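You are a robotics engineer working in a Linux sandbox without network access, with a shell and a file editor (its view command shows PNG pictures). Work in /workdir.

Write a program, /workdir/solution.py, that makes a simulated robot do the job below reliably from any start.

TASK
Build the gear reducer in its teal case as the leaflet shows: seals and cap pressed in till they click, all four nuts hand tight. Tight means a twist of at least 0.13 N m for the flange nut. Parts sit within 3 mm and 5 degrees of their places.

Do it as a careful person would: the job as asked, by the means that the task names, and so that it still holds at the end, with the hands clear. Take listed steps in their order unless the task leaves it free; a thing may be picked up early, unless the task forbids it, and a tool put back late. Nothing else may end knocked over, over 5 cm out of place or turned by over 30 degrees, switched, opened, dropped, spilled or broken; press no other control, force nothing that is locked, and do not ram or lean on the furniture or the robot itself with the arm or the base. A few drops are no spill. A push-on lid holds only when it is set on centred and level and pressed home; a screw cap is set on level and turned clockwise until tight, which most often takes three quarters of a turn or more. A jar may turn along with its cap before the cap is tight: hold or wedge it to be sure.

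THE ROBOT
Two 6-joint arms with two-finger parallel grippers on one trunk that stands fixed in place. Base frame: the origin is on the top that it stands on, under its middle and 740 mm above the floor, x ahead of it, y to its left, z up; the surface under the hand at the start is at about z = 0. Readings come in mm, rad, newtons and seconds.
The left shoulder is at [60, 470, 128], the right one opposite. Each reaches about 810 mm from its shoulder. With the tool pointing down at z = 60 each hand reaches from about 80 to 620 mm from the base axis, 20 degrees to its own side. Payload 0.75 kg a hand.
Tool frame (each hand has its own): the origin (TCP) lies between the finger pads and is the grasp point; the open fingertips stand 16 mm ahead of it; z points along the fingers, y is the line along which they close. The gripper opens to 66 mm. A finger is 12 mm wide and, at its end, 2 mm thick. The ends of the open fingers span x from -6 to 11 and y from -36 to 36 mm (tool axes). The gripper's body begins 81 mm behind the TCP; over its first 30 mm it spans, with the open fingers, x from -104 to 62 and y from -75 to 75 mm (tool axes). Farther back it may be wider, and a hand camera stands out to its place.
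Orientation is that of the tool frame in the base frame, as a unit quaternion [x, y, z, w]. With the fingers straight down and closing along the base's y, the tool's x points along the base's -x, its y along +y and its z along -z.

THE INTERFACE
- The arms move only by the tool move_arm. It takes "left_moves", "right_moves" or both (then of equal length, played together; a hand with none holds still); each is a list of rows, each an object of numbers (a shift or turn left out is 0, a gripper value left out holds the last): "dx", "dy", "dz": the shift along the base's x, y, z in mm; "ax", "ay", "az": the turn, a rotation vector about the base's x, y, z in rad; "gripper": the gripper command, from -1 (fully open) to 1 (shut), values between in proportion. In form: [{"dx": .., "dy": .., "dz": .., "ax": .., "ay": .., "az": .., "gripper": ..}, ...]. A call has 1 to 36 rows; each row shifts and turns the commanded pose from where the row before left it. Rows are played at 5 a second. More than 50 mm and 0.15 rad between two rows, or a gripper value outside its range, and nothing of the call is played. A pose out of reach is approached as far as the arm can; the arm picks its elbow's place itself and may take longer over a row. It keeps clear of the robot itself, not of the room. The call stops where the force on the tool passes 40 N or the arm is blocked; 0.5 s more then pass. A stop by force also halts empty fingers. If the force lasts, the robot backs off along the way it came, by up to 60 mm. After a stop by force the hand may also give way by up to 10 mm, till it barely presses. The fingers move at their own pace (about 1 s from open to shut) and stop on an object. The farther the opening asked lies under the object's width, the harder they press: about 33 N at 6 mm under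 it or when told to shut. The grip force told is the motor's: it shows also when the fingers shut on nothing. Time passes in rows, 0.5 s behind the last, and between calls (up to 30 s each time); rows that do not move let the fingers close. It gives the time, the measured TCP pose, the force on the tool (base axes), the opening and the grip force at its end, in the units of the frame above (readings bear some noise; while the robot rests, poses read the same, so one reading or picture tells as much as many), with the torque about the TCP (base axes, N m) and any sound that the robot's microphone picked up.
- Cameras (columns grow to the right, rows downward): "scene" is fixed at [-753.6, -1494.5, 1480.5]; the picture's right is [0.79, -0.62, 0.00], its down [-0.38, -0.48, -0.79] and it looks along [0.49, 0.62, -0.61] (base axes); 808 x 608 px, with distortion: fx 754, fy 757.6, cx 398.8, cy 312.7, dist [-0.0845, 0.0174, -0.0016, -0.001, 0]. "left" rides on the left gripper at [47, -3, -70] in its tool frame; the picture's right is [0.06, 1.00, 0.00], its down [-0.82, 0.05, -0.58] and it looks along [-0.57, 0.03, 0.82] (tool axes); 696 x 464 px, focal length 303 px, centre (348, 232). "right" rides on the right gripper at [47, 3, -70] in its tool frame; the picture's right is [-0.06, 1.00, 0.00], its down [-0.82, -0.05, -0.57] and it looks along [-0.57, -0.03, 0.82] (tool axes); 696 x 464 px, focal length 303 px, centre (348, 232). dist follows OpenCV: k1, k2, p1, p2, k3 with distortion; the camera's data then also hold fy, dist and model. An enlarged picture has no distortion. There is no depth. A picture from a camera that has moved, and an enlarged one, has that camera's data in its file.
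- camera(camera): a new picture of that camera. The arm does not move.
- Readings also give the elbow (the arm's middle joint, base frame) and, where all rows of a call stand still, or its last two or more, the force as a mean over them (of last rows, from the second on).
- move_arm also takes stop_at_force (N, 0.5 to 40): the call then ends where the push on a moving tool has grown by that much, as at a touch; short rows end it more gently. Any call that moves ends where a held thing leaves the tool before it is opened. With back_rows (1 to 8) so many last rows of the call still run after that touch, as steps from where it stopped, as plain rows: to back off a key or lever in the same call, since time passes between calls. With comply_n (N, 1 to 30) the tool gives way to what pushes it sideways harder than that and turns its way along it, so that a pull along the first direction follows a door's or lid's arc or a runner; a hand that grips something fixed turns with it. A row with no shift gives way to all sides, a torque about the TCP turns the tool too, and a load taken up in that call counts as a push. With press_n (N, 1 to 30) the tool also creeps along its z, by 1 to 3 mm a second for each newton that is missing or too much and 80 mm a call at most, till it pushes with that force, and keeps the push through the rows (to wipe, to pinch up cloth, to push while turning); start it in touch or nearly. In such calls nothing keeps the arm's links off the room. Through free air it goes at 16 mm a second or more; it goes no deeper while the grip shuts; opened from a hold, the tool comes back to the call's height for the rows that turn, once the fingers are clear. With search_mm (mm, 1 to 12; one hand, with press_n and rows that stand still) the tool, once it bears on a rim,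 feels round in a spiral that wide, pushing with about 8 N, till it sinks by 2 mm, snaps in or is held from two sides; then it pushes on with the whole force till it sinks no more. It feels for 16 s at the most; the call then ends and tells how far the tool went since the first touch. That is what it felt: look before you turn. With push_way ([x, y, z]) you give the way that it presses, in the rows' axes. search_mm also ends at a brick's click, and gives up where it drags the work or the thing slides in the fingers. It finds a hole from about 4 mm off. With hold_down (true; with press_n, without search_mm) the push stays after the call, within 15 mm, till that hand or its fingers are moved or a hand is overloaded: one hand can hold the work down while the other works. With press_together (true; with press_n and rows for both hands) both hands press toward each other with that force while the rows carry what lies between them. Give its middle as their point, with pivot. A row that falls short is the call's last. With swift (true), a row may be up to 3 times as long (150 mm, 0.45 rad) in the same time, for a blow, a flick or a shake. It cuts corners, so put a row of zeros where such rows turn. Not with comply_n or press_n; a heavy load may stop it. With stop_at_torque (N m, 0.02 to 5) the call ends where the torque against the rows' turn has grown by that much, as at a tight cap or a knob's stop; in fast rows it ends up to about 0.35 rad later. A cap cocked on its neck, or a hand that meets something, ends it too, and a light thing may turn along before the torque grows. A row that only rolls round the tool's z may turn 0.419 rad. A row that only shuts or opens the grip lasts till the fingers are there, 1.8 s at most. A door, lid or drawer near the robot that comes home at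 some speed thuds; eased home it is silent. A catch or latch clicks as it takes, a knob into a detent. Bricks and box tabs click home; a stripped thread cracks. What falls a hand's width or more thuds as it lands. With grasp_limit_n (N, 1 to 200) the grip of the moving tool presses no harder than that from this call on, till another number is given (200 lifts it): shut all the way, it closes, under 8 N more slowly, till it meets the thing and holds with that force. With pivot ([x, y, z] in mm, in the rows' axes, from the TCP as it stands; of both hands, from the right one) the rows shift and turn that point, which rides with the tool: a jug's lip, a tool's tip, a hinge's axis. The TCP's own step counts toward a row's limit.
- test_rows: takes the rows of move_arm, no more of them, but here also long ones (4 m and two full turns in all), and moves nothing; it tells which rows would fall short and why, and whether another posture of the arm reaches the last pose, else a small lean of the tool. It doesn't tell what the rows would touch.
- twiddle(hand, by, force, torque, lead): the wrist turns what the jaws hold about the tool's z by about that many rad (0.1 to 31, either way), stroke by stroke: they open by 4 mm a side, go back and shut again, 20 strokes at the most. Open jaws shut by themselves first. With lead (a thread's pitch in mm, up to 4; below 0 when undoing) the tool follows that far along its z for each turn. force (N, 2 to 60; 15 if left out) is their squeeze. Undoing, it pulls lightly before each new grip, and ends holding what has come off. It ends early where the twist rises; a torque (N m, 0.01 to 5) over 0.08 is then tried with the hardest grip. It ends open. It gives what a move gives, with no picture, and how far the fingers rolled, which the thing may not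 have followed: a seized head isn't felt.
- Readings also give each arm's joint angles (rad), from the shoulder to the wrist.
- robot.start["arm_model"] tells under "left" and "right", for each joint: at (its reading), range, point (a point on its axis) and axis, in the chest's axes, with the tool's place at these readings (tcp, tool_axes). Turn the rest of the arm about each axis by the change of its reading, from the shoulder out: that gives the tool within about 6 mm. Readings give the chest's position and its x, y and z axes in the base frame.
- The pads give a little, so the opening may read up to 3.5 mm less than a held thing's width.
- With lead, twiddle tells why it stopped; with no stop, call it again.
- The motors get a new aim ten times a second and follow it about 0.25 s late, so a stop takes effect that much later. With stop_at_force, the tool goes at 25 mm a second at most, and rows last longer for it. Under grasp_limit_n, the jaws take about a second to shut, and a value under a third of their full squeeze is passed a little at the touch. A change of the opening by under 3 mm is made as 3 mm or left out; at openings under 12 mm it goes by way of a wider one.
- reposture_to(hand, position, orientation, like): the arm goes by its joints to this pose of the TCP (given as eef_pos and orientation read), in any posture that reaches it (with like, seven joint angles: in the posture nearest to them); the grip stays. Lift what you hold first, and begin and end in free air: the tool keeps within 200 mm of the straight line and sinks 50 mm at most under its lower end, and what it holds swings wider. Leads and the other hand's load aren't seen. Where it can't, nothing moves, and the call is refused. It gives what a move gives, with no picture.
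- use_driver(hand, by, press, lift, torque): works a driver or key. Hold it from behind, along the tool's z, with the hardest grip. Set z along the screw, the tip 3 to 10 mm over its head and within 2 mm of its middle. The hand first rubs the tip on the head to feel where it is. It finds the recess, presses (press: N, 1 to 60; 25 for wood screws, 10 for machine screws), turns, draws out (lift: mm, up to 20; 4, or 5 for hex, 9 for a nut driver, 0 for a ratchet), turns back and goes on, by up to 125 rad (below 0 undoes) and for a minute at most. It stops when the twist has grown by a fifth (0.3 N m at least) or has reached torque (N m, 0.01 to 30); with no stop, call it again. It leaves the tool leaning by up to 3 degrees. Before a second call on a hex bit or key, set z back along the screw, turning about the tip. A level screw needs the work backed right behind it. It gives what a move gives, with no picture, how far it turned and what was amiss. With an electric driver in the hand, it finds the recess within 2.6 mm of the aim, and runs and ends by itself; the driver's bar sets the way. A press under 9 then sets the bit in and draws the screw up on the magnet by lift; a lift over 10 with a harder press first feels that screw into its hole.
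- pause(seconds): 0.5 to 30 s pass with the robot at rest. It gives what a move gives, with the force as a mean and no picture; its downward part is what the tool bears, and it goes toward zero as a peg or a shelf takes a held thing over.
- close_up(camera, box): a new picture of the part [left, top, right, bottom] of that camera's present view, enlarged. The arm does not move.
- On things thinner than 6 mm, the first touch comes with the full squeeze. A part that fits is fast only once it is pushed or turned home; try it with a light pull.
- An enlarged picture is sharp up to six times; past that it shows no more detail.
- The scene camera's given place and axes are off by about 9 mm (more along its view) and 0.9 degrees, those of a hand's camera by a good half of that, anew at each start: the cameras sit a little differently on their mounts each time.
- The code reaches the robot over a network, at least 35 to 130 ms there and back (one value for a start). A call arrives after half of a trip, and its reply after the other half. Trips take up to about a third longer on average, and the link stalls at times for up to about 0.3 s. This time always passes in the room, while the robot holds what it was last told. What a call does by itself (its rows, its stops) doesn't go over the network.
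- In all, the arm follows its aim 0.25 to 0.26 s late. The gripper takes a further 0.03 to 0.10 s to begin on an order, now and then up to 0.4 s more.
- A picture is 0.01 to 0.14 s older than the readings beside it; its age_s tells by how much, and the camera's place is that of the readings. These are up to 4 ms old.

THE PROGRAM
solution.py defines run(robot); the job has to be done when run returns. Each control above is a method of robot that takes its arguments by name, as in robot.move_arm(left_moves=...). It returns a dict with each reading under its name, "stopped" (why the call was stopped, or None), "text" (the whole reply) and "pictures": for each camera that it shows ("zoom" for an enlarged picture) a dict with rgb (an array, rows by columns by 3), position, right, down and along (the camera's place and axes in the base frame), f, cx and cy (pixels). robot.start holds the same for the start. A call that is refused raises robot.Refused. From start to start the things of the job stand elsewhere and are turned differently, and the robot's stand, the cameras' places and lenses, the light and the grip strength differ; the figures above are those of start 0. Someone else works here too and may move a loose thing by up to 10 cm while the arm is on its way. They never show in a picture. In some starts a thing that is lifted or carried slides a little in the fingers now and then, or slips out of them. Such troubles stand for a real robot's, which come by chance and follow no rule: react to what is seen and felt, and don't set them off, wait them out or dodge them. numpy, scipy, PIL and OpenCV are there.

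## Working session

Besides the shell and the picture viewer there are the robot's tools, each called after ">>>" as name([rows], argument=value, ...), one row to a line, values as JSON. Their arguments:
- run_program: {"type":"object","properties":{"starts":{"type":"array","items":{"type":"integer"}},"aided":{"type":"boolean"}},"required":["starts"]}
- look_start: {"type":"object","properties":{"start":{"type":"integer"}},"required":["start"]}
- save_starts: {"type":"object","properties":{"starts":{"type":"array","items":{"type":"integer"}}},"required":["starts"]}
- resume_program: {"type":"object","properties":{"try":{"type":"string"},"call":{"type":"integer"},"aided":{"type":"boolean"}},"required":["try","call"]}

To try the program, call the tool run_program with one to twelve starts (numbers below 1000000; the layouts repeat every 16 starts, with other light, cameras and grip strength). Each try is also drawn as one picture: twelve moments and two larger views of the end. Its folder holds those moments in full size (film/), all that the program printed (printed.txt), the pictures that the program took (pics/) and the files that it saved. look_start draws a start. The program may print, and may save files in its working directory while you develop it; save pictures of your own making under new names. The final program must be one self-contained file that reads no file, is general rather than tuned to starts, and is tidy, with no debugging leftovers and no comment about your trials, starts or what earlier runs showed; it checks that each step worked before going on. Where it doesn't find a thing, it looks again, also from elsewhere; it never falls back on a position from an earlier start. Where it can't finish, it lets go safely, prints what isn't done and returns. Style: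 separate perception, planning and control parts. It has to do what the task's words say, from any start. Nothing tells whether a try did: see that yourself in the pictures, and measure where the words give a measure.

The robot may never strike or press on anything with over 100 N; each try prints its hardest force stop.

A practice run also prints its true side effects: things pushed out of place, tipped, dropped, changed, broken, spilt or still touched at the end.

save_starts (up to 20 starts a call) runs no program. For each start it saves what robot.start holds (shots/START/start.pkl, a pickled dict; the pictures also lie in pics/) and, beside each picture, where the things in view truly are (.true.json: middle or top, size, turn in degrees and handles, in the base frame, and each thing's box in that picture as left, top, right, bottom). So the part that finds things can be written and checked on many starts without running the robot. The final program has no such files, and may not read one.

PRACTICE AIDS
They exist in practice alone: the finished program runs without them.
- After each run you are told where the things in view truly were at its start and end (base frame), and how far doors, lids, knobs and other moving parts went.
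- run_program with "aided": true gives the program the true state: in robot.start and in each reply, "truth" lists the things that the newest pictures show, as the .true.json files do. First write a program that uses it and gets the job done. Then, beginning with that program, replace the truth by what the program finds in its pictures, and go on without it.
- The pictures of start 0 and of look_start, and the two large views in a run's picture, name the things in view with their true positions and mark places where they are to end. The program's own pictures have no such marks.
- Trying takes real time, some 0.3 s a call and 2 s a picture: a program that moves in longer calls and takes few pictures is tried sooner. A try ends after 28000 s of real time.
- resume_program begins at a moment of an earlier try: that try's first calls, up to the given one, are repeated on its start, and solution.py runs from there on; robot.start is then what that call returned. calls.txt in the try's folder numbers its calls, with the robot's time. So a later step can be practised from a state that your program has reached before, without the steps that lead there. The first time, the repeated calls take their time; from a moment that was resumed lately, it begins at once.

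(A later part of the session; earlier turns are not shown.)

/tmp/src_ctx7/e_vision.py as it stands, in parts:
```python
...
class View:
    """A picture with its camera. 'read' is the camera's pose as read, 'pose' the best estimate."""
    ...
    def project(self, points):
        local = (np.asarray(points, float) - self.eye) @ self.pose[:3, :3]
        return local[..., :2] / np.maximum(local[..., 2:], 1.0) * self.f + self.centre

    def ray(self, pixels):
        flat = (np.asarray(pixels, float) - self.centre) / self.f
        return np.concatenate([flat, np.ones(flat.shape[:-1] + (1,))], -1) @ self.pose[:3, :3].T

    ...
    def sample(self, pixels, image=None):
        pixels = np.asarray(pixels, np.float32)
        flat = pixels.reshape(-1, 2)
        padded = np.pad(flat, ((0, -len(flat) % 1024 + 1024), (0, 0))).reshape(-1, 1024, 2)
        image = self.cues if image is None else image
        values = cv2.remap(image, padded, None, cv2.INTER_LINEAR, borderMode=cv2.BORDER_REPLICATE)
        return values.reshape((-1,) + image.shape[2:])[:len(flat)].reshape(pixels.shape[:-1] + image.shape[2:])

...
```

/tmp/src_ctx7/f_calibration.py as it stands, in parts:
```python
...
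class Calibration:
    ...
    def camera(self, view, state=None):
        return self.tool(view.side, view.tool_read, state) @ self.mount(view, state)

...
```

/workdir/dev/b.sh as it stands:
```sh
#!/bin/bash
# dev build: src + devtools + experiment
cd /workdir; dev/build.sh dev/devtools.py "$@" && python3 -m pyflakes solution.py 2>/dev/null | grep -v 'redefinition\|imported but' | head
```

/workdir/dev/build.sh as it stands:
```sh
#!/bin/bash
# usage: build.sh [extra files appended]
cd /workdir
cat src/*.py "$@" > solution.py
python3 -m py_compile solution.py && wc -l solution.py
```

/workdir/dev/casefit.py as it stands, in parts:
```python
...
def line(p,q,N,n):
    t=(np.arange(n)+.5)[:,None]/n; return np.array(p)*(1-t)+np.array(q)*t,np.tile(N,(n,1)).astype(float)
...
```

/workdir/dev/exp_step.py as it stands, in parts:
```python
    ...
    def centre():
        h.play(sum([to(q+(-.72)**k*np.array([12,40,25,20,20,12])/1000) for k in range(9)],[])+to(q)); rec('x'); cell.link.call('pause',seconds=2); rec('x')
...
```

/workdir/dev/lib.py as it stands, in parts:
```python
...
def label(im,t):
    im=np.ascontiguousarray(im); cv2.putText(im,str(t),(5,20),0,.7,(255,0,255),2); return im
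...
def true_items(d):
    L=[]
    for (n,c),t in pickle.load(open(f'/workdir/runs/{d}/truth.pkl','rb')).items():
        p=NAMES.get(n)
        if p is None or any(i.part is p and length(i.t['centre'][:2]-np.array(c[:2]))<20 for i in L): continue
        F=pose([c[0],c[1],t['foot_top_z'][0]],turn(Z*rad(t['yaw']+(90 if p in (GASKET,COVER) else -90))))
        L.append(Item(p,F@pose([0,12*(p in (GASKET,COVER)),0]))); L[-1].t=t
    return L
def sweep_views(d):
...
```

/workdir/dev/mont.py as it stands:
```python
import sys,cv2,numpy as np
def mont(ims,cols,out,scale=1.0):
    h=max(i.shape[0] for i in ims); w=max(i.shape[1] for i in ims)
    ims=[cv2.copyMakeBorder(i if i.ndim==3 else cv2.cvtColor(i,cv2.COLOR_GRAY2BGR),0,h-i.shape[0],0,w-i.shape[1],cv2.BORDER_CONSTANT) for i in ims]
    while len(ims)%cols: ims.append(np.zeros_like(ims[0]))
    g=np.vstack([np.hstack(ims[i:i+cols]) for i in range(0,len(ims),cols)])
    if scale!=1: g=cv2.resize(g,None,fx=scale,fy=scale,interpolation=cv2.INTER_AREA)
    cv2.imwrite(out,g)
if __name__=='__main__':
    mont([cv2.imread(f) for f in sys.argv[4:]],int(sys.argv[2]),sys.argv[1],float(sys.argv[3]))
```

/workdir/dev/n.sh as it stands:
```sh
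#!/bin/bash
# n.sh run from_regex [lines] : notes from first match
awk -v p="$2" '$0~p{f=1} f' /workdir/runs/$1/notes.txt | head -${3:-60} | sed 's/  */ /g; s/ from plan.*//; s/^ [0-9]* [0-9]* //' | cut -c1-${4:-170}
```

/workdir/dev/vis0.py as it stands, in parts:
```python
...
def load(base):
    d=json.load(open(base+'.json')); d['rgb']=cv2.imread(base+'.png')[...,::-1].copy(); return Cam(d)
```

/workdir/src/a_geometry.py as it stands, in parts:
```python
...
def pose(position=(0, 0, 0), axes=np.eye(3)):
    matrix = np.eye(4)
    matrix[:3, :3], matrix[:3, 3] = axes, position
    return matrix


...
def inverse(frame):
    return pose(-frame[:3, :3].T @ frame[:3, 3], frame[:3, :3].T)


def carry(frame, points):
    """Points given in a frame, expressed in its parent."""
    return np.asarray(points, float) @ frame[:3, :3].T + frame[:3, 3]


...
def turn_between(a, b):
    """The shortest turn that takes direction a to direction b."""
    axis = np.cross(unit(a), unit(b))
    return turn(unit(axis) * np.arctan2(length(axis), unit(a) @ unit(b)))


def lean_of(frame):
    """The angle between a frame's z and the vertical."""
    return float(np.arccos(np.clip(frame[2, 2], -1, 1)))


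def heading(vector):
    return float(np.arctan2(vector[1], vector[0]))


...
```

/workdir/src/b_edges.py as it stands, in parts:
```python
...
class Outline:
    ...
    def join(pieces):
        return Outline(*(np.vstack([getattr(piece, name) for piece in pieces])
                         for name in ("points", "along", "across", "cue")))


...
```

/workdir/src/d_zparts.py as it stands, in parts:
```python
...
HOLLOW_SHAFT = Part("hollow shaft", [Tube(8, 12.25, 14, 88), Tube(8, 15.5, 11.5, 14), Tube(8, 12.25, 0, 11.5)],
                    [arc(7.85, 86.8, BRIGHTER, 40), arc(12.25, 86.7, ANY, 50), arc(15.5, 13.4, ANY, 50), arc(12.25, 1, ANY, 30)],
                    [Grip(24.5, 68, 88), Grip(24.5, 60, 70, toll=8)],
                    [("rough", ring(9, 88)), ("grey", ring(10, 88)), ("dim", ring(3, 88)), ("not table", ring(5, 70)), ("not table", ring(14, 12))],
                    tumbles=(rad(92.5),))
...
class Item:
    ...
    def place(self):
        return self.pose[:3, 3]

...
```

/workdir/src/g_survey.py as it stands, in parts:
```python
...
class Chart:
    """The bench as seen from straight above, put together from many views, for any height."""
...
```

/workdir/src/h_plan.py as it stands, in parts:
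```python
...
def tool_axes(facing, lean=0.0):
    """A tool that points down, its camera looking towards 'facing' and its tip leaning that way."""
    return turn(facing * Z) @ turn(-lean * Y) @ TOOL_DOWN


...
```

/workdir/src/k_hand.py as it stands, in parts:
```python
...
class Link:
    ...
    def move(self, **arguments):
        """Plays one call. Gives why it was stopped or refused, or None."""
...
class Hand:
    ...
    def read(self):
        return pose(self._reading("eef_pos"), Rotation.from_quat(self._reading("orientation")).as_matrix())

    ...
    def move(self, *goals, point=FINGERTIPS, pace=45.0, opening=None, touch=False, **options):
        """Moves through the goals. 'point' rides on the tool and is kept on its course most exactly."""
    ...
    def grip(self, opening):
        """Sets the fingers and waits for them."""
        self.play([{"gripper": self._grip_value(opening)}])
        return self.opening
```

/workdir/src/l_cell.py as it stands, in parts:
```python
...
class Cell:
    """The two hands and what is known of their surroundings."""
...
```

```bash
cd /workdir; dev/n.sh 040_start16 "CHECKPOINT pinion" 75 200
```

```text
c136 p64 CHECKPOINT pinion's bearing in the case 136
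c136 p64 PLAN small bearing [125.96 -62.69 -0.73] left 6 [ 0. 280. 330.] 24 True
c140 p65 sight small bearing 0.79 [ 0.37 1.25 0.75 -0.06 -0.02 -0.01]
c143 p66 sight small bearing 0.78 [-0.15 -0.15 0.46 -0.06 -0.02 -0.01]
c146 p66 at grasp [-1.23 -0.17 -1.26 -0.71 0.13 0.17]
c147 p66 gripped 12.2 12.917151540799107
c149 p67 in hand 0.78 59 [-0.73 -0.07 0.12 -0.01 -1.44 0.07] [-1.23 -0.07 -1.59 -0.49 -1.03 0.25]
c151 p68 in hand 0.72 55 [-0.06 0.01 0.36 -0.06 -0.59 -0.01] [-1.29 -0.06 -1.22 -0.55 -1.61 0.24]
c152 p69 case seen 0.71 227 [-0.24 0.49 0.99 -0. -0.01 0.19]
c153 p69 go 22.9 [0. 0.] [-0.64 -3.31 26.66 -0.34 -0.02 -0.09] [-0.4 1.1 0.3]
c154 p70 in hand 0.77 58 [-0.06 0.39 0.27 0.03 -0.73 -0.07] [-1.35 0.34 -0.95 -0.52 -2.34 0.16]
c155 p71 case seen 0.67 82 [-0.37 0.63 0.47 -0.03 0.1 0.18]
c156 p71 go 15.9 [0. 0.] [-0.14 1.77 12.9 0.38 0.16 0.19] [-1.8 1.7 0.3]
c157 p71 go 10.9 [0. 0.] [-1.44 0.76 7.97 0.27 0.19 0.03] [-0.7 2. -0.6]
c158 p71 go 3.4 [0. 0.] [ 0.85 -0.35 1.35 -0.4 -0.1 0.02] [ 6.5 -7.1 8.9]
c158 p71 ENTERED 6.9 0
c159 p72 in hand 0.79 59 [-0.1 -0.06 0.35 -0.02 0.73 0.03] [-1.45 0.28 -0.61 -0.54 -1.61 0.2 ]
c164 p73 case seen 0.64 554 [-0.24 0.14 0.06 0.05 0.04 -0.07]
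c165 p74 INSPECT small bearing 0.19 29 [-1.17 1.22 7.62 -2.66 -2.21 0. ]
c165 p74 TRUTH small ball bearing [17. 92.] t3 y179.0 z[148.0, 162.0]; small ball bearing [3. 0.] t0 y97.0 z[17.0, 28.0]
c165 p74 TROUBLE Missing('the small bearing is not in its place')
c169 p76 >> None heard: thud
c205 p100 STOCK [('cover', [473.0, 262.0, -1.0], [0.92, 0.78]), ('gasket', [303.0, 356.0, 9.0], [1.0, 0.98]), ('wheel', [257.0, 91.0, 1.0], [0.88, 0.69]), ('cap', [385.0, -166.0, 0.0], [0.92, 0.69]), 
c205 p100 PLAN small bearing [356.64 199.04 -0.7 ] left 6 [ 0. 330. 330.] 24 True
c209 p101 sight small bearing 0.77 [ 0.18 0.38 -2.47 -0.01 0.03 0. ]
c212 p102 sight small bearing 0.83 [-0. 0.24 -0.6 -0.02 -0.01 0.01]
c214 p102 at grasp [-0.04 0.1 -0.57 0.29 0.07 -0.11]
c215 p102 gripped 11.9 12.917151540799107
c217 p103 in hand 0.75 58 [-1.31 -0.03 -0.61 -0.08 -0.82 0.13] [-0.95 -0.03 -1. 0.22 -1.16 0.03]
c219 p104 in hand 0.76 56 [-0.22 0.26 0.08 -0.07 -0.62 -0.03] [-1.17 0.23 -0.92 0.15 -1.78 0.01]
c220 p105 case seen 0.73 219 [-0.17 0.57 1.2 -0.01 -0.02 0.2 ]
c221 p105 go 22.9 [0. 0.] [-1.92 0.86 19.01 0.38 0.54 0.01] [-4.7 5.9 -1.3]
c222 p106 in hand 0.81 61 [ 0.03 -0.03 0.32 -0.02 -0.55 -0.01] [-1.14 0.2 -0.6 0.13 -2.33 -0.01]
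c223 p107 case seen 0.58 62 [-0.29 0.73 0.6 -0. 0.09 0.16]
c224 p107 go 15.9 [0. 0.] [ 0.7 -0.02 14.81 -0.27 -0.19 0.15] [-0.2 -1. -0.6]
c225 p107 go 10.9 [0. 0.] [-0.54 -1.13 13.12 -0.31 -0.3 0.03] [-0.2 -0.4 -0.2]
c226 p107 go 3.4 [0. 0.] [ 1.39 -0.59 7.57 -0.58 -0.46 0.13] [ 0.5 -1.2 0.9]
c227 p107 go 10.9 [0. 0.] [ 1.35 -0.82 14.17 -0.55 -0.35 0.15] [-2.9 2.8 -0.8]
c228 p108 in hand 0.82 61 [-0.08 0.1 0.17 -0.03 0.15 -0.01] [-1.22 0.3 -0.44 0.1 -2.19 -0.01]
c229 p108 go 3.4 [0. 0.] [-0.76 0.07 2.6 -0.29 -0.04 -0.14] [ 4.4 -4.7 9.8]
c229 p108 ENTERED 6.9 1
c230 p109 in hand 0.82 61 [-0.11 -0.09 0.14 0.01 0.09 0.03] [-1.32 0.21 -0.3 0.12 -2.1 0.02]
c235 p110 case seen 0.71 613 [-0.19 0.04 0. 0.02 0.07 -0.04]
c236 p111 INSPECT small bearing 0.4 60 [ 0.02 0.13 0.39 1.04 1.67 -0. ]
c236 p111 TRUTH small ball bearing [ 1. 50.] t18 y-59.0 z[16.0, 39.0]; small ball bearing [3. 0.] t0 y97.0 z[17.0, 28.0]
c236 p111 TROUBLE Missing('the small bearing is not in its place')
c276 p137 STOCK [('cover', [473.0, 262.0, -2.0], [0.99, 0.87]), ('gasket', [303.0, 355.0, 9.0], [1.0, 0.99]), ('wheel', [257.0, 90.0, 1.0], [0.96, 0.73]), ('cap', [384.0, -166.0, 0.0], [0.89, 0.67]), 
c276 p137 PLAN small bearing [ 316.54 -500.27 -1.15] right 6 [ 12. 350. 30.] 19 True
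c279 p138 sight small bearing 0.87 [-0.48 -0.13 0.1 0. -0.02 -0. ]
c282 p139 sight small bearing 0.87 [-0.18 -0.09 0.45 -0.01 -0.01 -0. ]
c284 p139 at grasp [ 0.21 0.99 0.39 -0.27 -0.17 -0.11]
c285 p139 gripped 12.2 12.917151540799107
c287 p140 in hand 0.91 69 [-0.13 -0.23 -0.05 -0.26 -0.63 0.23] [-0.29 -0.23 -0.21 -0.64 -0.3 0.18]
c289 p141 in hand 0.78 61 [ 0.73 0.25 -0.38 -0.02 -0.48 -0.1 ] [ 0.44 0.02 -0.59 -0.66 -0.78 0.08]
c290 p142 case seen 0.66 249 [-0.22 -0.13 -0.1 0.18 -0.31 -0.18]
c291 p142 go 22.9 [0. 0.] [-1.51 0.2 21.87 -0.04 0.47 -0.09] [-4.4 -6.3 0.5]
c292 p143 in hand 0.8 61 [-0.69 -0.38 0.4 -0.16 -0.92 0.14] [-0.25 -0.36 -0.19 -0.82 -1.7 0.21]
c293 p144 case seen 0.58 187 [-0.13 -0.43 -0.24 0.09 -0.19 0.06]
c294 p144 go 15.9 [0. 0.] [ 0.21 -0.48 16.3 0.1 -0.14 0.1 ] [-4.3 -7.1 0.2]
c295 p144 go 10.9 [0. 0.] [ 1.06 0.81 11.49 0.23 -0.25 0.23] [0.6 1.6 1.1]
c296 p144 go 3.4 [0. 0.] [ 1.32 0.65 10.37 0.65 -0.51 -0. ] [ 0.4 2. 13.6]
c297 p144 go 10.9 [0. 0.] [-1.43 -0.09 10.49 -0.41 0.09 -0.16] [-3.6 -6.1 1.6]
c298 p145 in hand 0.82 62 [ 0.01 0.2 0.08 -0.03 0.08 0.02] [-0.24 -0.16 -0.11 -0.85 -1.62 0.23]
c299 p145 go 3.4 [0. 0.] [ 0.47 2.59 10.26 0.52 -0.44 -0.01] [ 0.9 2.3 13.2]
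c300 p145 go 10.9 [0. 0.] [ 0.9 0. 10.61 -0.05 0.03 0.07] [-3.9 -6.7 0. ]
c301 p145 go 3.4 [0. 0.] [ 1.46 1.36 10.14 0.54 -0.56 0.2 ] [ 1.2 1.7 13. ]
c302 p145 go 10.9 [0.5 0. ] [ 0.75 -0.1 10.35 -0.25 -0.15 0.18] [-3.5 -4.8 1.1]
c303 p146 in hand 0.81 59 [-0.21 0.29 0.03 0. 0.27 0.02] [-0.45 0.13 -0.08 -0.84 -1.35 0.26]
c304 p146 go 3.4 [0.5 0. ] [ 1.25 1.03 10.32 0.34 0.01 0.08] [-2.7 -3.6 7. ]
c305 p146 go 10.9 [-0.44 0.41] [-0.22 1. 10.85 0.18 0.22 -0.06] [ 4.9 7.2 -0.9]
c306 p146 go 3.4 [-0.44 0.41] [ 0.97 1.77 10.81 0.59 -0.64 0.05] [4.1 6.2 1.1]
c307 p146 go 10.9 [ 0.06 -0.7 ] [ 1.72 -0.29 19.11 0.21 -0.48 0.18] [ 0.5 1.7 -1. ]
c308 p147 in hand 0.8 61 [ 0.26 0.07 -0.2 -0.13 -0.79 0.04] [-0.2 0.2 -0.28 -0.97 -2.14 0.29]
c309 p147 go 3.4 [ 0.06 -0.7 ] [ 1.91 1.2 10.52 0.76 -0.74 0.18] [ 0.9 1.2 12.9]
c310 p147 go 10.9 [0.49 0.63] [ 1.67 0.8 10.46 0.34 -0.35 -0.06] [-1.1 -3.5 4.4]
```

```bash
cd /workdir; grep -n "INSPECT\|TRUTH\|TROUBLE\|PLAN\|CHECKPOINT\|sight\|ENTERED\|key" runs/040_start18/notes.txt | sed 's/  */ /g' | cut -c1-190 | head -70
```

```text
14: 85 77 c80 p44 CHECKPOINT large bearing in the case 80
15: 86 77 c80 p44 PLAN large bearing [ 401. -487.47 -0.19] right 6 [ 0. 0. 350.] 31 True
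16: 98 107 c84 p45 sight large bearing 0.0 [ 9.88 4.54 -0. 0. 0. 0. ]
17: 98 107 c84 p45 TROUBLE Missing('the large bearing is not where it was')
19: 149 137 c124 p71 PLAN large bearing [ 422.28 -423.87 -0.42] right 6 [ -4. 70. 350.] 31 True
20: 159 166 c128 p72 sight large bearing 0.82 [-1.61 0.69 0.06 0. -0. -0. ]
21: 160 168 c131 p73 sight large bearing 0.84 [ 0.01 -0.16 0.16 0.01 -0.02 -0. ]
35: 178 188 c147 p79 ENTERED 6.9 1
38: 184 196 c154 p82 INSPECT large bearing 0.77 116 [-0.18 0.31 -0.55 0.89 1.42 0. ]
39: 184 196 c154 p82 TRUTH large ball bearing [ -2. -58.] t0 y102.0 z[17.0, 29.0]
40: 184 196 c154 p82 CHECKPOINT layshaft's bearing in the case 154
41: 185 196 c154 p82 PLAN small bearing [ 320.02 -273.57 -1.53] right 0.0 [ 0. 40. 0.] 37 True
42: 189 201 c157 p83 sight small bearing 0.8 [-0.97 0.85 -0.13 0.03 0. -0. ]
43: 191 203 c160 p84 sight small bearing 0.79 [-0.23 -0.14 0.3 0.03 -0.03 -0.01]
55: 205 219 c174 p89 ENTERED 6.9 0
58: 212 227 c181 p92 INSPECT small bearing 0.79 118 [ 0.03 0.43 -1.58 -0.26 -0.06 0. ]
59: 212 227 c181 p92 TRUTH small ball bearing [-2. 0.] t0 y149.0 z[17.0, 28.0]
60: 212 227 c181 p92 CHECKPOINT pinion's bearing in the case 181
61: 217 227 c181 p92 PLAN small bearing [ 259.95 -217.35 -0.8 ] right 6 [ 8. 50. 30.] 24 True
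62: 222 235 c184 p93 sight small bearing 0.93 [-1.51 2.05 -0.23 0.02 -0.01 -0. ]
63: 224 238 c187 p94 sight small bearing 0.9 [-0.22 -0.15 -0.14 0.02 -0. -0. ]
78: 242 256 c204 p100 ENTERED 6.9 1
81: 248 263 c211 p103 INSPECT small bearing 0.88 132 [ 0.07 0.19 -0.92 -0.71 0.48 -0. ]
82: 248 263 c211 p103 TRUTH small ball bearing [-2. 48.] t0 y82.0 z[17.0, 28.0]; small ball bearing [-2. 0.] t0 y149.0 z[17.0, 28.0]
83: 248 263 c211 p103 CHECKPOINT hollow shaft 211
84: 248 263 c211 p103 PLAN hollow shaft [ 356.21 -197.89 -0.57] right 0.0 [ 0. 40. 50.] 40 True
85: 250 266 c214 p104 sight hollow shaft 0.8 [-0.8 0.22 1.2 0.21 0.08 0.2 ]
86: 252 268 c217 p105 sight hollow shaft 0.76 [-0.14 0.02 0.04 0.01 0. 0.01]
98: 270 284 c231 p110 ENTERED 11 0
102: 277 291 c239 p113 INSPECT hollow shaft 0.95 191 [ 0.23 0.91 1.19 0.36 -0.28 -0. ]
103: 277 291 c239 p113 TRUTH hollow output shaft [ -2. -58.] t0 y8.0 z[18.0, 106.0]
104: 277 291 c239 p113 CHECKPOINT wheel 239
105: 279 293 c241 p114 key 0.269 6.6
106: 280 296 c243 p115 key 0.198 6.7
107: 281 296 c243 p115 PLAN wheel [165.99 92.92 0.67] right 0.0 [ 0. 80. 80.] 34 True
108: 284 300 c246 p116 sight wheel 0.58 [ 1. -0.02 0.36 0.09 -0.01 -1.14]
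109: 286 302 c249 p117 sight wheel 0.72 [ 0.39 -0.54 1.1 -0.18 0.08 0.07]
111: 290 309 c255 p118 sight wheel 0.73 [ 0.15 0.32 0.08 -0.14 0.09 0.01]
125: 318 332 c272 p124 ENTERED 74 0
128: 324 337 c274 p124 ENTERED 19 0
134: 343 349 c284 p127 INSPECT wheel 0.55 195 [-0.31 -0.55 2.64 -0.2 0.72 0.24]
135: 343 349 c284 p127 TRUTH bronze output wheel [ -2. -59.] t0 y7.0 z[32.0, 58.0]
136: 345 353 c286 p128 key 0.275 6.6
137: 347 356 c288 p129 key 0.178 7.0
138: 347 356 c288 p129 PLAN wheel [361.75 -70.94 34.65] right 0.0 [ 0. 130. 130.] 37 True
139: 351 360 c291 p130 sight wheel 0.58 [-0.84 -1.01 -0.31 0.02 -0.02 -0.56]
140: 354 363 c294 p131 sight wheel 0.6 [-0.09 -0.1 -0.5 -0.2 -0.13 0.04]
155: 375 383 c312 p137 ENTERED 74 1
161: 387 391 c317 p138 ENTERED 19 1
167: 403 402 c327 p141 INSPECT wheel 0.54 188 [-0.24 -0.35 2.55 -0.2 0.36 1. ]
168: 403 402 c327 p141 TRUTH bronze output wheel [ -2. -59.] t0 y8.0 z[32.0, 58.0]
169: 406 406 c329 p142 key 0.265 9.4
170: 408 409 c331 p143 key 0.182 8.2
171: 408 409 c331 p143 PLAN wheel [361.83 -70.74 34.55] right 0.0 [ 0. 120. 120.] 37 True
172: 412 413 c334 p144 sight wheel 0.48 [-0.71 -0.6 -0.9 0.39 0.54 -0.11]
173: 416 416 c337 p145 sight wheel 0.6 [-0.49 -0.47 0.17 -0.58 -0.3 -0.52]
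185: 434 434 c353 p150 ENTERED 74 0
196: 458 449 c363 p152 ENTERED 19 3
202: 474 460 c373 p155 INSPECT wheel 0.57 201 [ 0.31 -0.17 2.73 -0.17 0.46 -0.74]
203: 474 460 c373 p155 TRUTH bronze output wheel [ -1. -58.] t0 y4.0 z[32.0, 58.0]
204: 477 465 c375 p156 key 0.264 4.4
205: 479 467 c377 p157 key 0.179 4.9
206: 480 467 c377 p157 PLAN wheel [362.36 -70.58 34.73] right 0.0 [ 0. 130. 130.] 37 True
207: 484 471 c380 p158 sight wheel 0.6 [-0.74 -0.83 0.28 -0.48 0.57 0.02]
208: 487 474 c383 p159 sight wheel 0.65 [-0.16 0.1 -1.03 0.54 -0.32 -0.37]
210: 493 481 c388 p160 sight wheel 0.68 [ 0.16 -0.46 -0.08 -0.27 0.01 -0.06]
222: 516 501 c405 p165 ENTERED 74 0
225: 522 506 c407 p165 ENTERED 19 0
229: 533 515 c415 p168 INSPECT wheel 0.59 203 [-0.14 -0.5 2.78 -0.33 0.54 0.28]
230: 533 515 c415 p168 TRUTH bronze output wheel [ -2. -59.] t0 y5.0 z[32.0, 58.0]
```

```bash
cd /workdir; cat > /tmp/t.py <<'EOF'
exec(open('/workdir/dev/lib.py').read())
PARTS = {v.name: v for v in list(globals().values()) if isinstance(v, Part)}
for s in (19,20,22,27):
    D=pickle.load(open(f'/workdir/dev/bench_{s}.pkl','rb'))
    print(s,'; '.join('%s %s%s'%(n[:9],F[:2,3].round().astype(int).tolist(),'' if lean_of(F)<.3 else ' T%d dir%d z%d'%(np.degrees(lean_of(F)),np.degrees(heading(F[:3,2])),F[2,3])) for n,F in D['loose']+D['fx'][3:]))
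print([ (i.part.name,i.t) for i in true_items('028_start27') if i.part is HOLLOW_SHAFT])
ims=[]
for s in (19,20,22,27):
    C,V=sweep_views('028_start%d'%s); ch=Chart(V)
    tot=np.zeros(ch.SHAPE+(3,),np.float32); W=np.full(ch.SHAPE,1e-3,np.float32)
    for view,w in zip(V,ch.weights):
        lens = np.array([[view.f, 0, view.centre[0]], [0, view.f, view.centre[1]], [0, 0, 2]])
        warp = lens @ view.pose[:3, :3].T @ np.c_[2*X, 2*Y, ch.place((0, 0)) + 8*Z - view.eye]
        w=w**3*100
        b=cv2.warpPerspective(np.dstack([w[...,None]*cv2.pyrDown(view.rgb),w]),warp,ch.SHAPE[::-1],flags=cv2.INTER_LINEAR|cv2.WARP_INVERSE_MAP)
        tot+=b[...,:3]; W+=b[...,3]
    ims.append(label(np.ascontiguousarray((tot/W[...,None]).astype(np.uint8)[30:480][::-1,:,::-1]),s))
mont(ims,4,'/workdir/pics/a.png',1.25)
EOF
rm -f pics/a.png; python /tmp/t.py
```

```text
19 cover [472, 264]; gasket [302, 356]; wheel [170, 72]; cap [507, -467]; large bea [46, -288]; large bea [220, -135]; small bea [328, -431]; small bea [341, -356]; small bea [114, -113]; small bea [516, 4]; large sea [410, -447]; small sea [286, -205]; layshaft [536, -371] T50 dir-10 z5; hollow sh [312, -119]; input pin [249, -346]; sleeve [405, -179]; nut [451, -235]; nut [252, 205]; nut [175, 235]; nut [65, 165]; rack [498, -286]; leaflet [564, -12]; tray [302, 356]
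20 cover [480, 264]; gasket [311, 356]; wheel [313, 140]; cap [291, -203]; large bea [119, -258]; large bea [270, -447]; small bea [419, -271]; small bea [236, -132]; small bea [250, -60]; small bea [157, 1]; large sea [344, -278]; small sea [221, -298]; layshaft [552, -321]; hollow sh [528, 92]; input pin [299, -350]; sleeve [517, 37]; nut [154, 185]; nut [165, 98]; nut [314, 15]; nut [535, -41]; rack [502, -284]; leaflet [572, -12]; tray [311, 356]
22 cover [461, 357]; gasket [254, 359]; wheel [137, 167]; cap [328, -331]; large bea [226, -234]; large bea [382, -415]; small bea [261, -302]; small bea [198, -167]; small bea [239, -428]; small bea [90, -24]; large sea [322, -216]; small sea [167, -90]; layshaft [545, -371]; hollow sh [465, -68]; input pin [532, -261] T97 dir0 z22; sleeve [232, -84]; nut [173, 76]; nut [119, 75]; nut [240, 63]; nut [315, 174]; rack [452, -284]; leaflet [518, -20]; tray [254, 359]
27 cover [469, 265]; gasket [299, 358]; wheel [265, 167]; cap [152, -183]; large bea [343, -326]; large bea [213, -391]; small bea [91, -254]; small bea [312, -215]; small bea [268, -131]; small bea [248, 52]; large sea [165, -294]; small sea [121, -112]; layshaft [435, -437]; input pin [418, -247]; sleeve [102, 12]; nut [227, -72]; nut [218, -7]; nut [168, 24]; nut [518, -34]; rack [498, -284]; leaflet [560, -8]; tray [299, 358]
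[('hollow shaft', {'name': 'hollow output shaft', 'centre': [637.0, -304.0, 44.0], 'size': [31.0, 31.0, 88.0], 'yaw': -59.0, 'tilt': 0, 'foot_top_z': [0.0, 88.0]})]
```

View /workdir/pics/a.png

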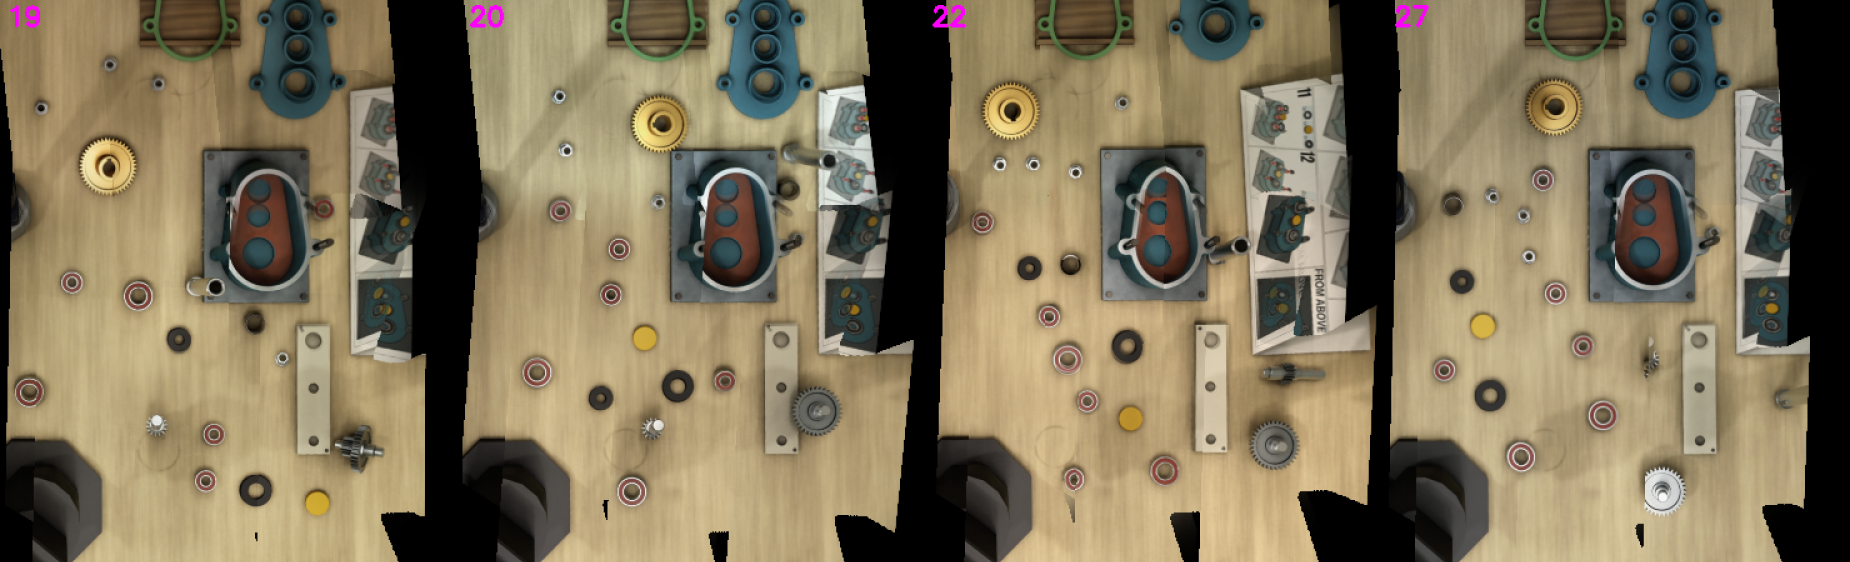

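```bash
cd /workdir; cat > dev/exp_body.py <<'EOF'

def run(robot):
    cell = Cell(robot)
    L, R = cell.hands['left'], cell.hands['right']
    out = []
    def snap(tag):
        p = robot.camera(camera='scene')['pictures']['scene']
        v = View(p); px = v.project(carry(R.read, [0, 0, -80]))
        box = [int(px[0] - 67), int(px[1] - 50), int(px[0] + 68), int(px[1] + 51)]
        z = robot.close_up(camera='scene', box=box)['pictures']['zoom']
        out.append((tag, z, R.read, R.opening, L.read))
        z = robot.camera(camera='left')['pictures']['left']
        out.append((tag + ' L', z, R.read, R.opening, L.read))
    L.move(pose([330, 230, 330], tool_axes(-1.5, 1.0)))
    for facing, opening in ((0, 66), (0, 10), (1.57, 10), (1.57, 66), (-1.57, 35), (0.8, 35)):
        R.move(pose([330, -120, 200], tool_axes(facing, 0)))
        R.grip(opening)
        snap('%.1f %d' % (facing, opening))
    pickle.dump(out, open('body.pkl', 'wb'))
EOF
dev/b.sh dev/exp_body.py
```

```text
2580 solution.py
```

>>> run_program(starts=[0], aided=true)

```text
start 0: the program ran to its end; ended at 31 s after 31 calls; force stops 0; side effects: none; picture: runs/041_start0/film.png
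truly, at the start (base frame, mm): small ball bearing middle [320.0, -500.0, 6.0], turned 29.0 degrees; small ball bearing middle [129.0, -61.0, 6.0], turned 150.0 degrees; large ball bearing middle [55.0, -235.0, 6.0], turned 141.0 degrees; small ball bearing middle [335.0, -432.0, 6.0], turned 107.0 degrees; small ball bearing middle [477.0, -429.0, 6.0], turned -178.0 degrees; large ball bearing middle [297.0, -250.0, 6.0], turned 170.0 degrees; hollow output shaft middle [386.0, -248.0, 44.0], turned -135.0 degrees; input pinion shaft middle [422.0, -361.0, 52.0], turned 72.0 degrees; layshaft gear middle [606.0, -290.0, 34.0], turned -9.0 degrees; bronze output wheel middle [259.0, 91.0, 13.0], turned 167.0 degrees; spacer sleeve middle [314.0, 197.0, 8.0], turned -45.0 degrees; green gasket middle [305.0, 344.0, 11.0], turned -90.0 degrees; gear case cover middle [475.0, 251.0, 12.0], turned -90.0 degrees; small oil seal middle [233.0, -8.0, 4.0], turned 39.0 degrees; blind cap middle [387.0, -166.0, 4.0], turned -168.0 degrees; large oil seal middle [331.0, -339.0, 4.0], turned -169.0 degrees
truly, at the end (base frame, mm): small ball bearing middle [320.0, -500.0, 6.0], turned 29.0 degrees; small ball bearing middle [129.0, -61.0, 6.0], turned 150.0 degrees; large ball bearing middle [55.0, -235.0, 6.0], turned 141.0 degrees; small ball bearing middle [335.0, -432.0, 6.0], turned 107.0 degrees; small ball bearing middle [477.0, -429.0, 6.0], turned -178.0 degrees; large ball bearing middle [297.0, -250.0, 6.0], turned 170.0 degrees; hollow output shaft middle [386.0, -248.0, 44.0], turned -135.0 degrees; input pinion shaft middle [422.0, -361.0, 52.0], turned 72.0 degrees; layshaft gear middle [606.0, -290.0, 34.0], turned -9.0 degrees; bronze output wheel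 middle [259.0, 91.0, 13.0], turned 167.0 degrees; spacer sleeve middle [314.0, 197.0, 8.0], turned -45.0 degrees; green gasket middle [305.0, 344.0, 11.0], turned -90.0 degrees; gear case cover middle [475.0, 251.0, 12.0], turned -90.0 degrees; small oil seal middle [233.0, -8.0, 4.0], turned 39.0 degrees; blind cap middle [387.0, -166.0, 4.0], turned -168.0 degrees; large oil seal middle [331.0, -339.0, 4.0], turned -169.0 degrees
```

```bash
cd /workdir; cat > /tmp/t.py <<'EOF'
exec(open('/workdir/dev/lib.py').read())
O=pickle.load(open('/workdir/runs/041_start0/body.pkl','rb')); ims=[]
for tag,z,R,op,L in O:
    if not tag.endswith('L'): continue
    v=View(z); im=np.ascontiguousarray(v.rgb[...,::-1])
    c=v.project(carry(R,[0,0,-80])).astype(int)
    im=cv2.copyMakeBorder(im,200,200,200,200,0)[c[1]+50:c[1]+350,c[0]+50:c[0]+350]
    ims.append(label(cv2.resize(im,None,fx=2,fy=2,interpolation=cv2.INTER_CUBIC),tag))
mont(ims,3,'/workdir/pics/a.png',1)
EOF
rm -f pics/a.png; python /tmp/t.py
```

```text
(no output)
```

View /workdir/pics/a.png

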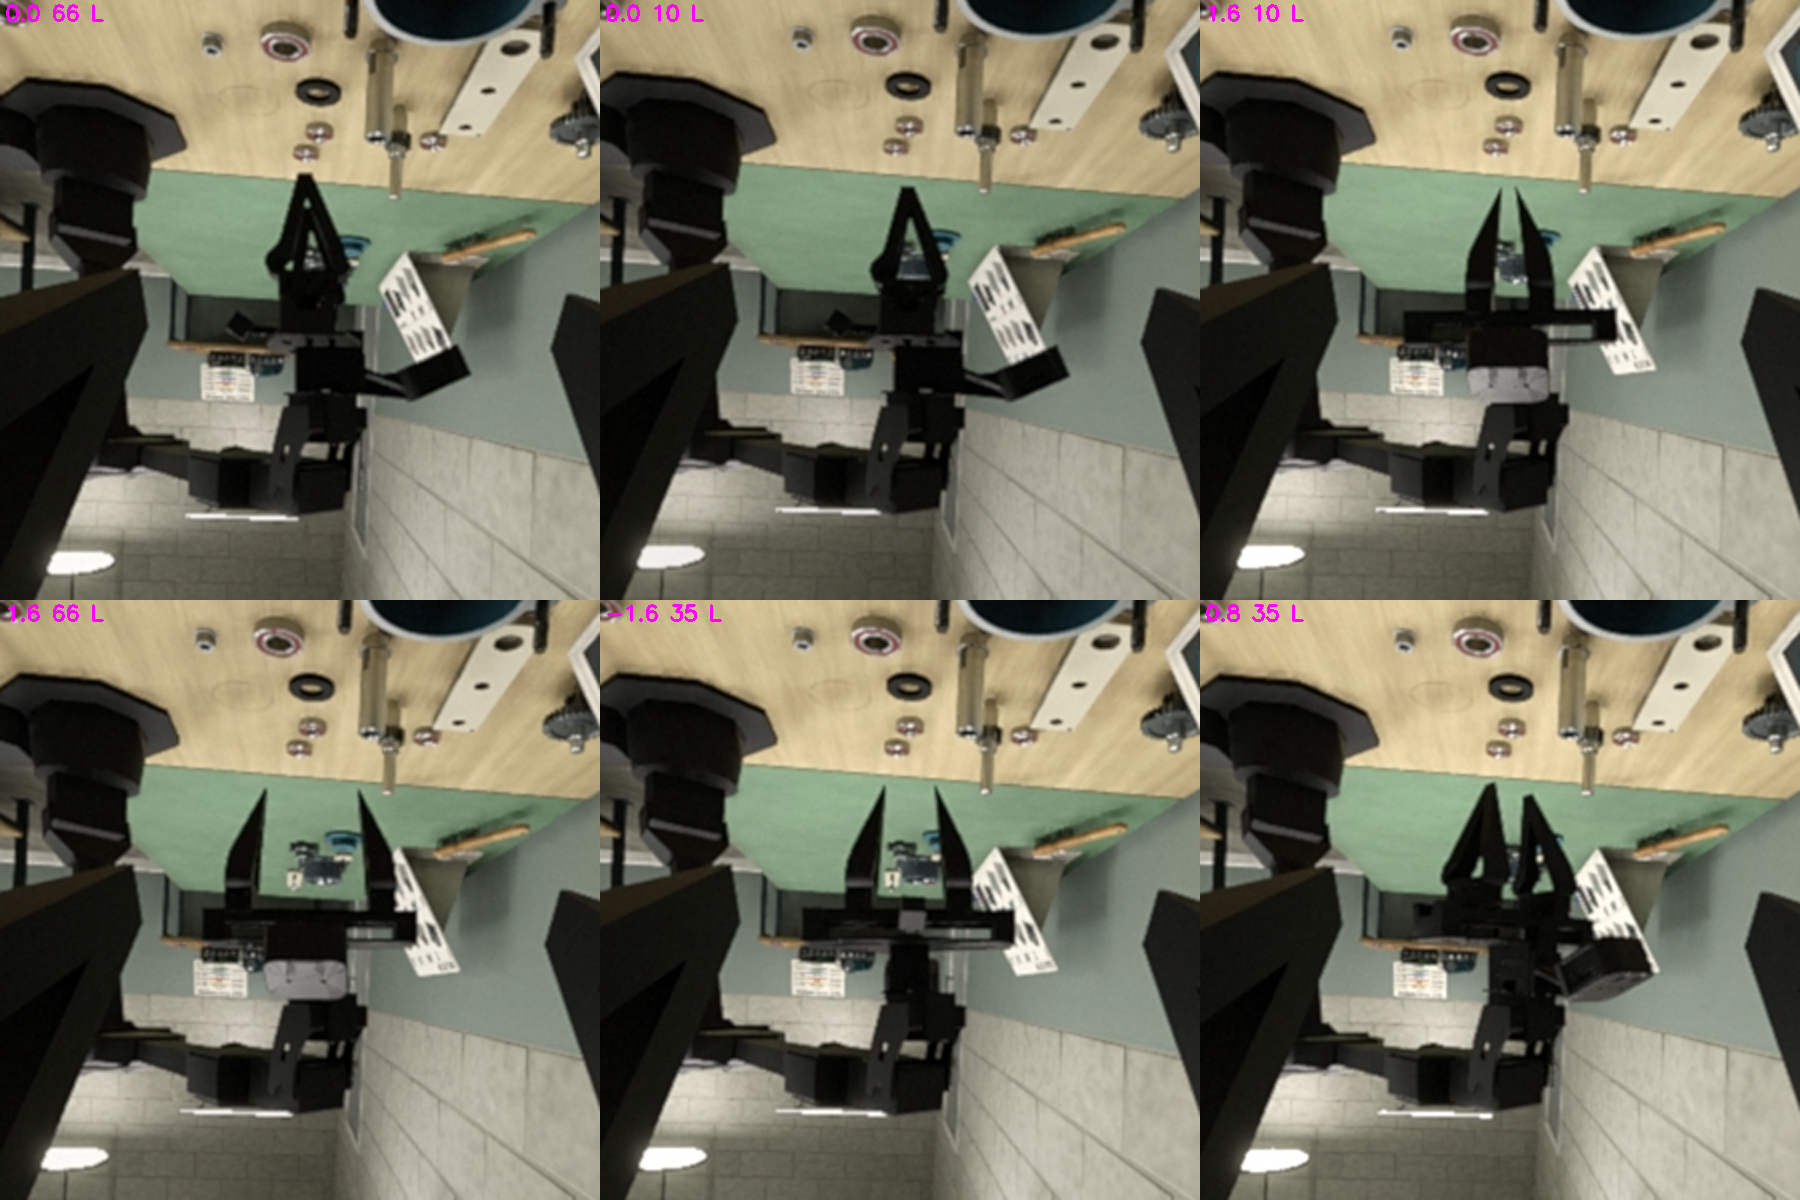

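```bash
cd /workdir; cat > /tmp/t.py <<'EOF'
exec(open('/workdir/dev/lib.py').read())
O={o[0]:o for o in pickle.load(open('/workdir/runs/041_start0/body.pkl','rb'))}; ims=[]
for tag,ax,tip in (('0.0 10 L',X,(908-600,187)),('1.6 66 L',Y,(312,790-600))):
    _,z,R,op,L=O[tag]; v=View(z); c=v.project(carry(R,[0,0,-80])).astype(int)
    tip=c-150+np.array(tip)/2-0.25
    # turn the camera so that the tip lands where it is seen
    v.pose=pose(v.eye,turn_between(v.ray(tip),carry(R,[3,0,16])-v.eye)@v.pose[:3,:3])
    k=3; a,b=np.meshgrid(np.arange(-130*k,130*k)/k,np.arange(-230*k,30*k)/k)
    P=a[...,None]*ax+b[...,None]*Z
    im=v.sample(v.project(carry(R,P)),v.rgb[...,::-1].copy()); im=np.ascontiguousarray((255*(im/255.)**.5).astype(np.uint8))
    for g in range(-120,130,20):
        cv2.line(im,((g+130)*k,0),((g+130)*k,999),(0,255,255) if g else (0,0,255),1); cv2.putText(im,str(g),((g+130)*k+2,12),0,.4,(255,0,255),1)
    for g in range(-220,30,20):
        cv2.line(im,(0,(g+230)*k),(999,(g+230)*k),(0,255,255) if g else (0,0,255),1); cv2.putText(im,str(g),(2,(g+230)*k-2),0,.4,(255,0,255),1)
    ims.append(im); print(carry(inverse(R),v.eye))
mont(ims,2,'/workdir/pics/a.png',1)
EOF
rm -f pics/a.png; python /tmp/t.py
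```

```text
[   5.89  435.77 -129.34]
[-434.68    7.48 -138.54]
```

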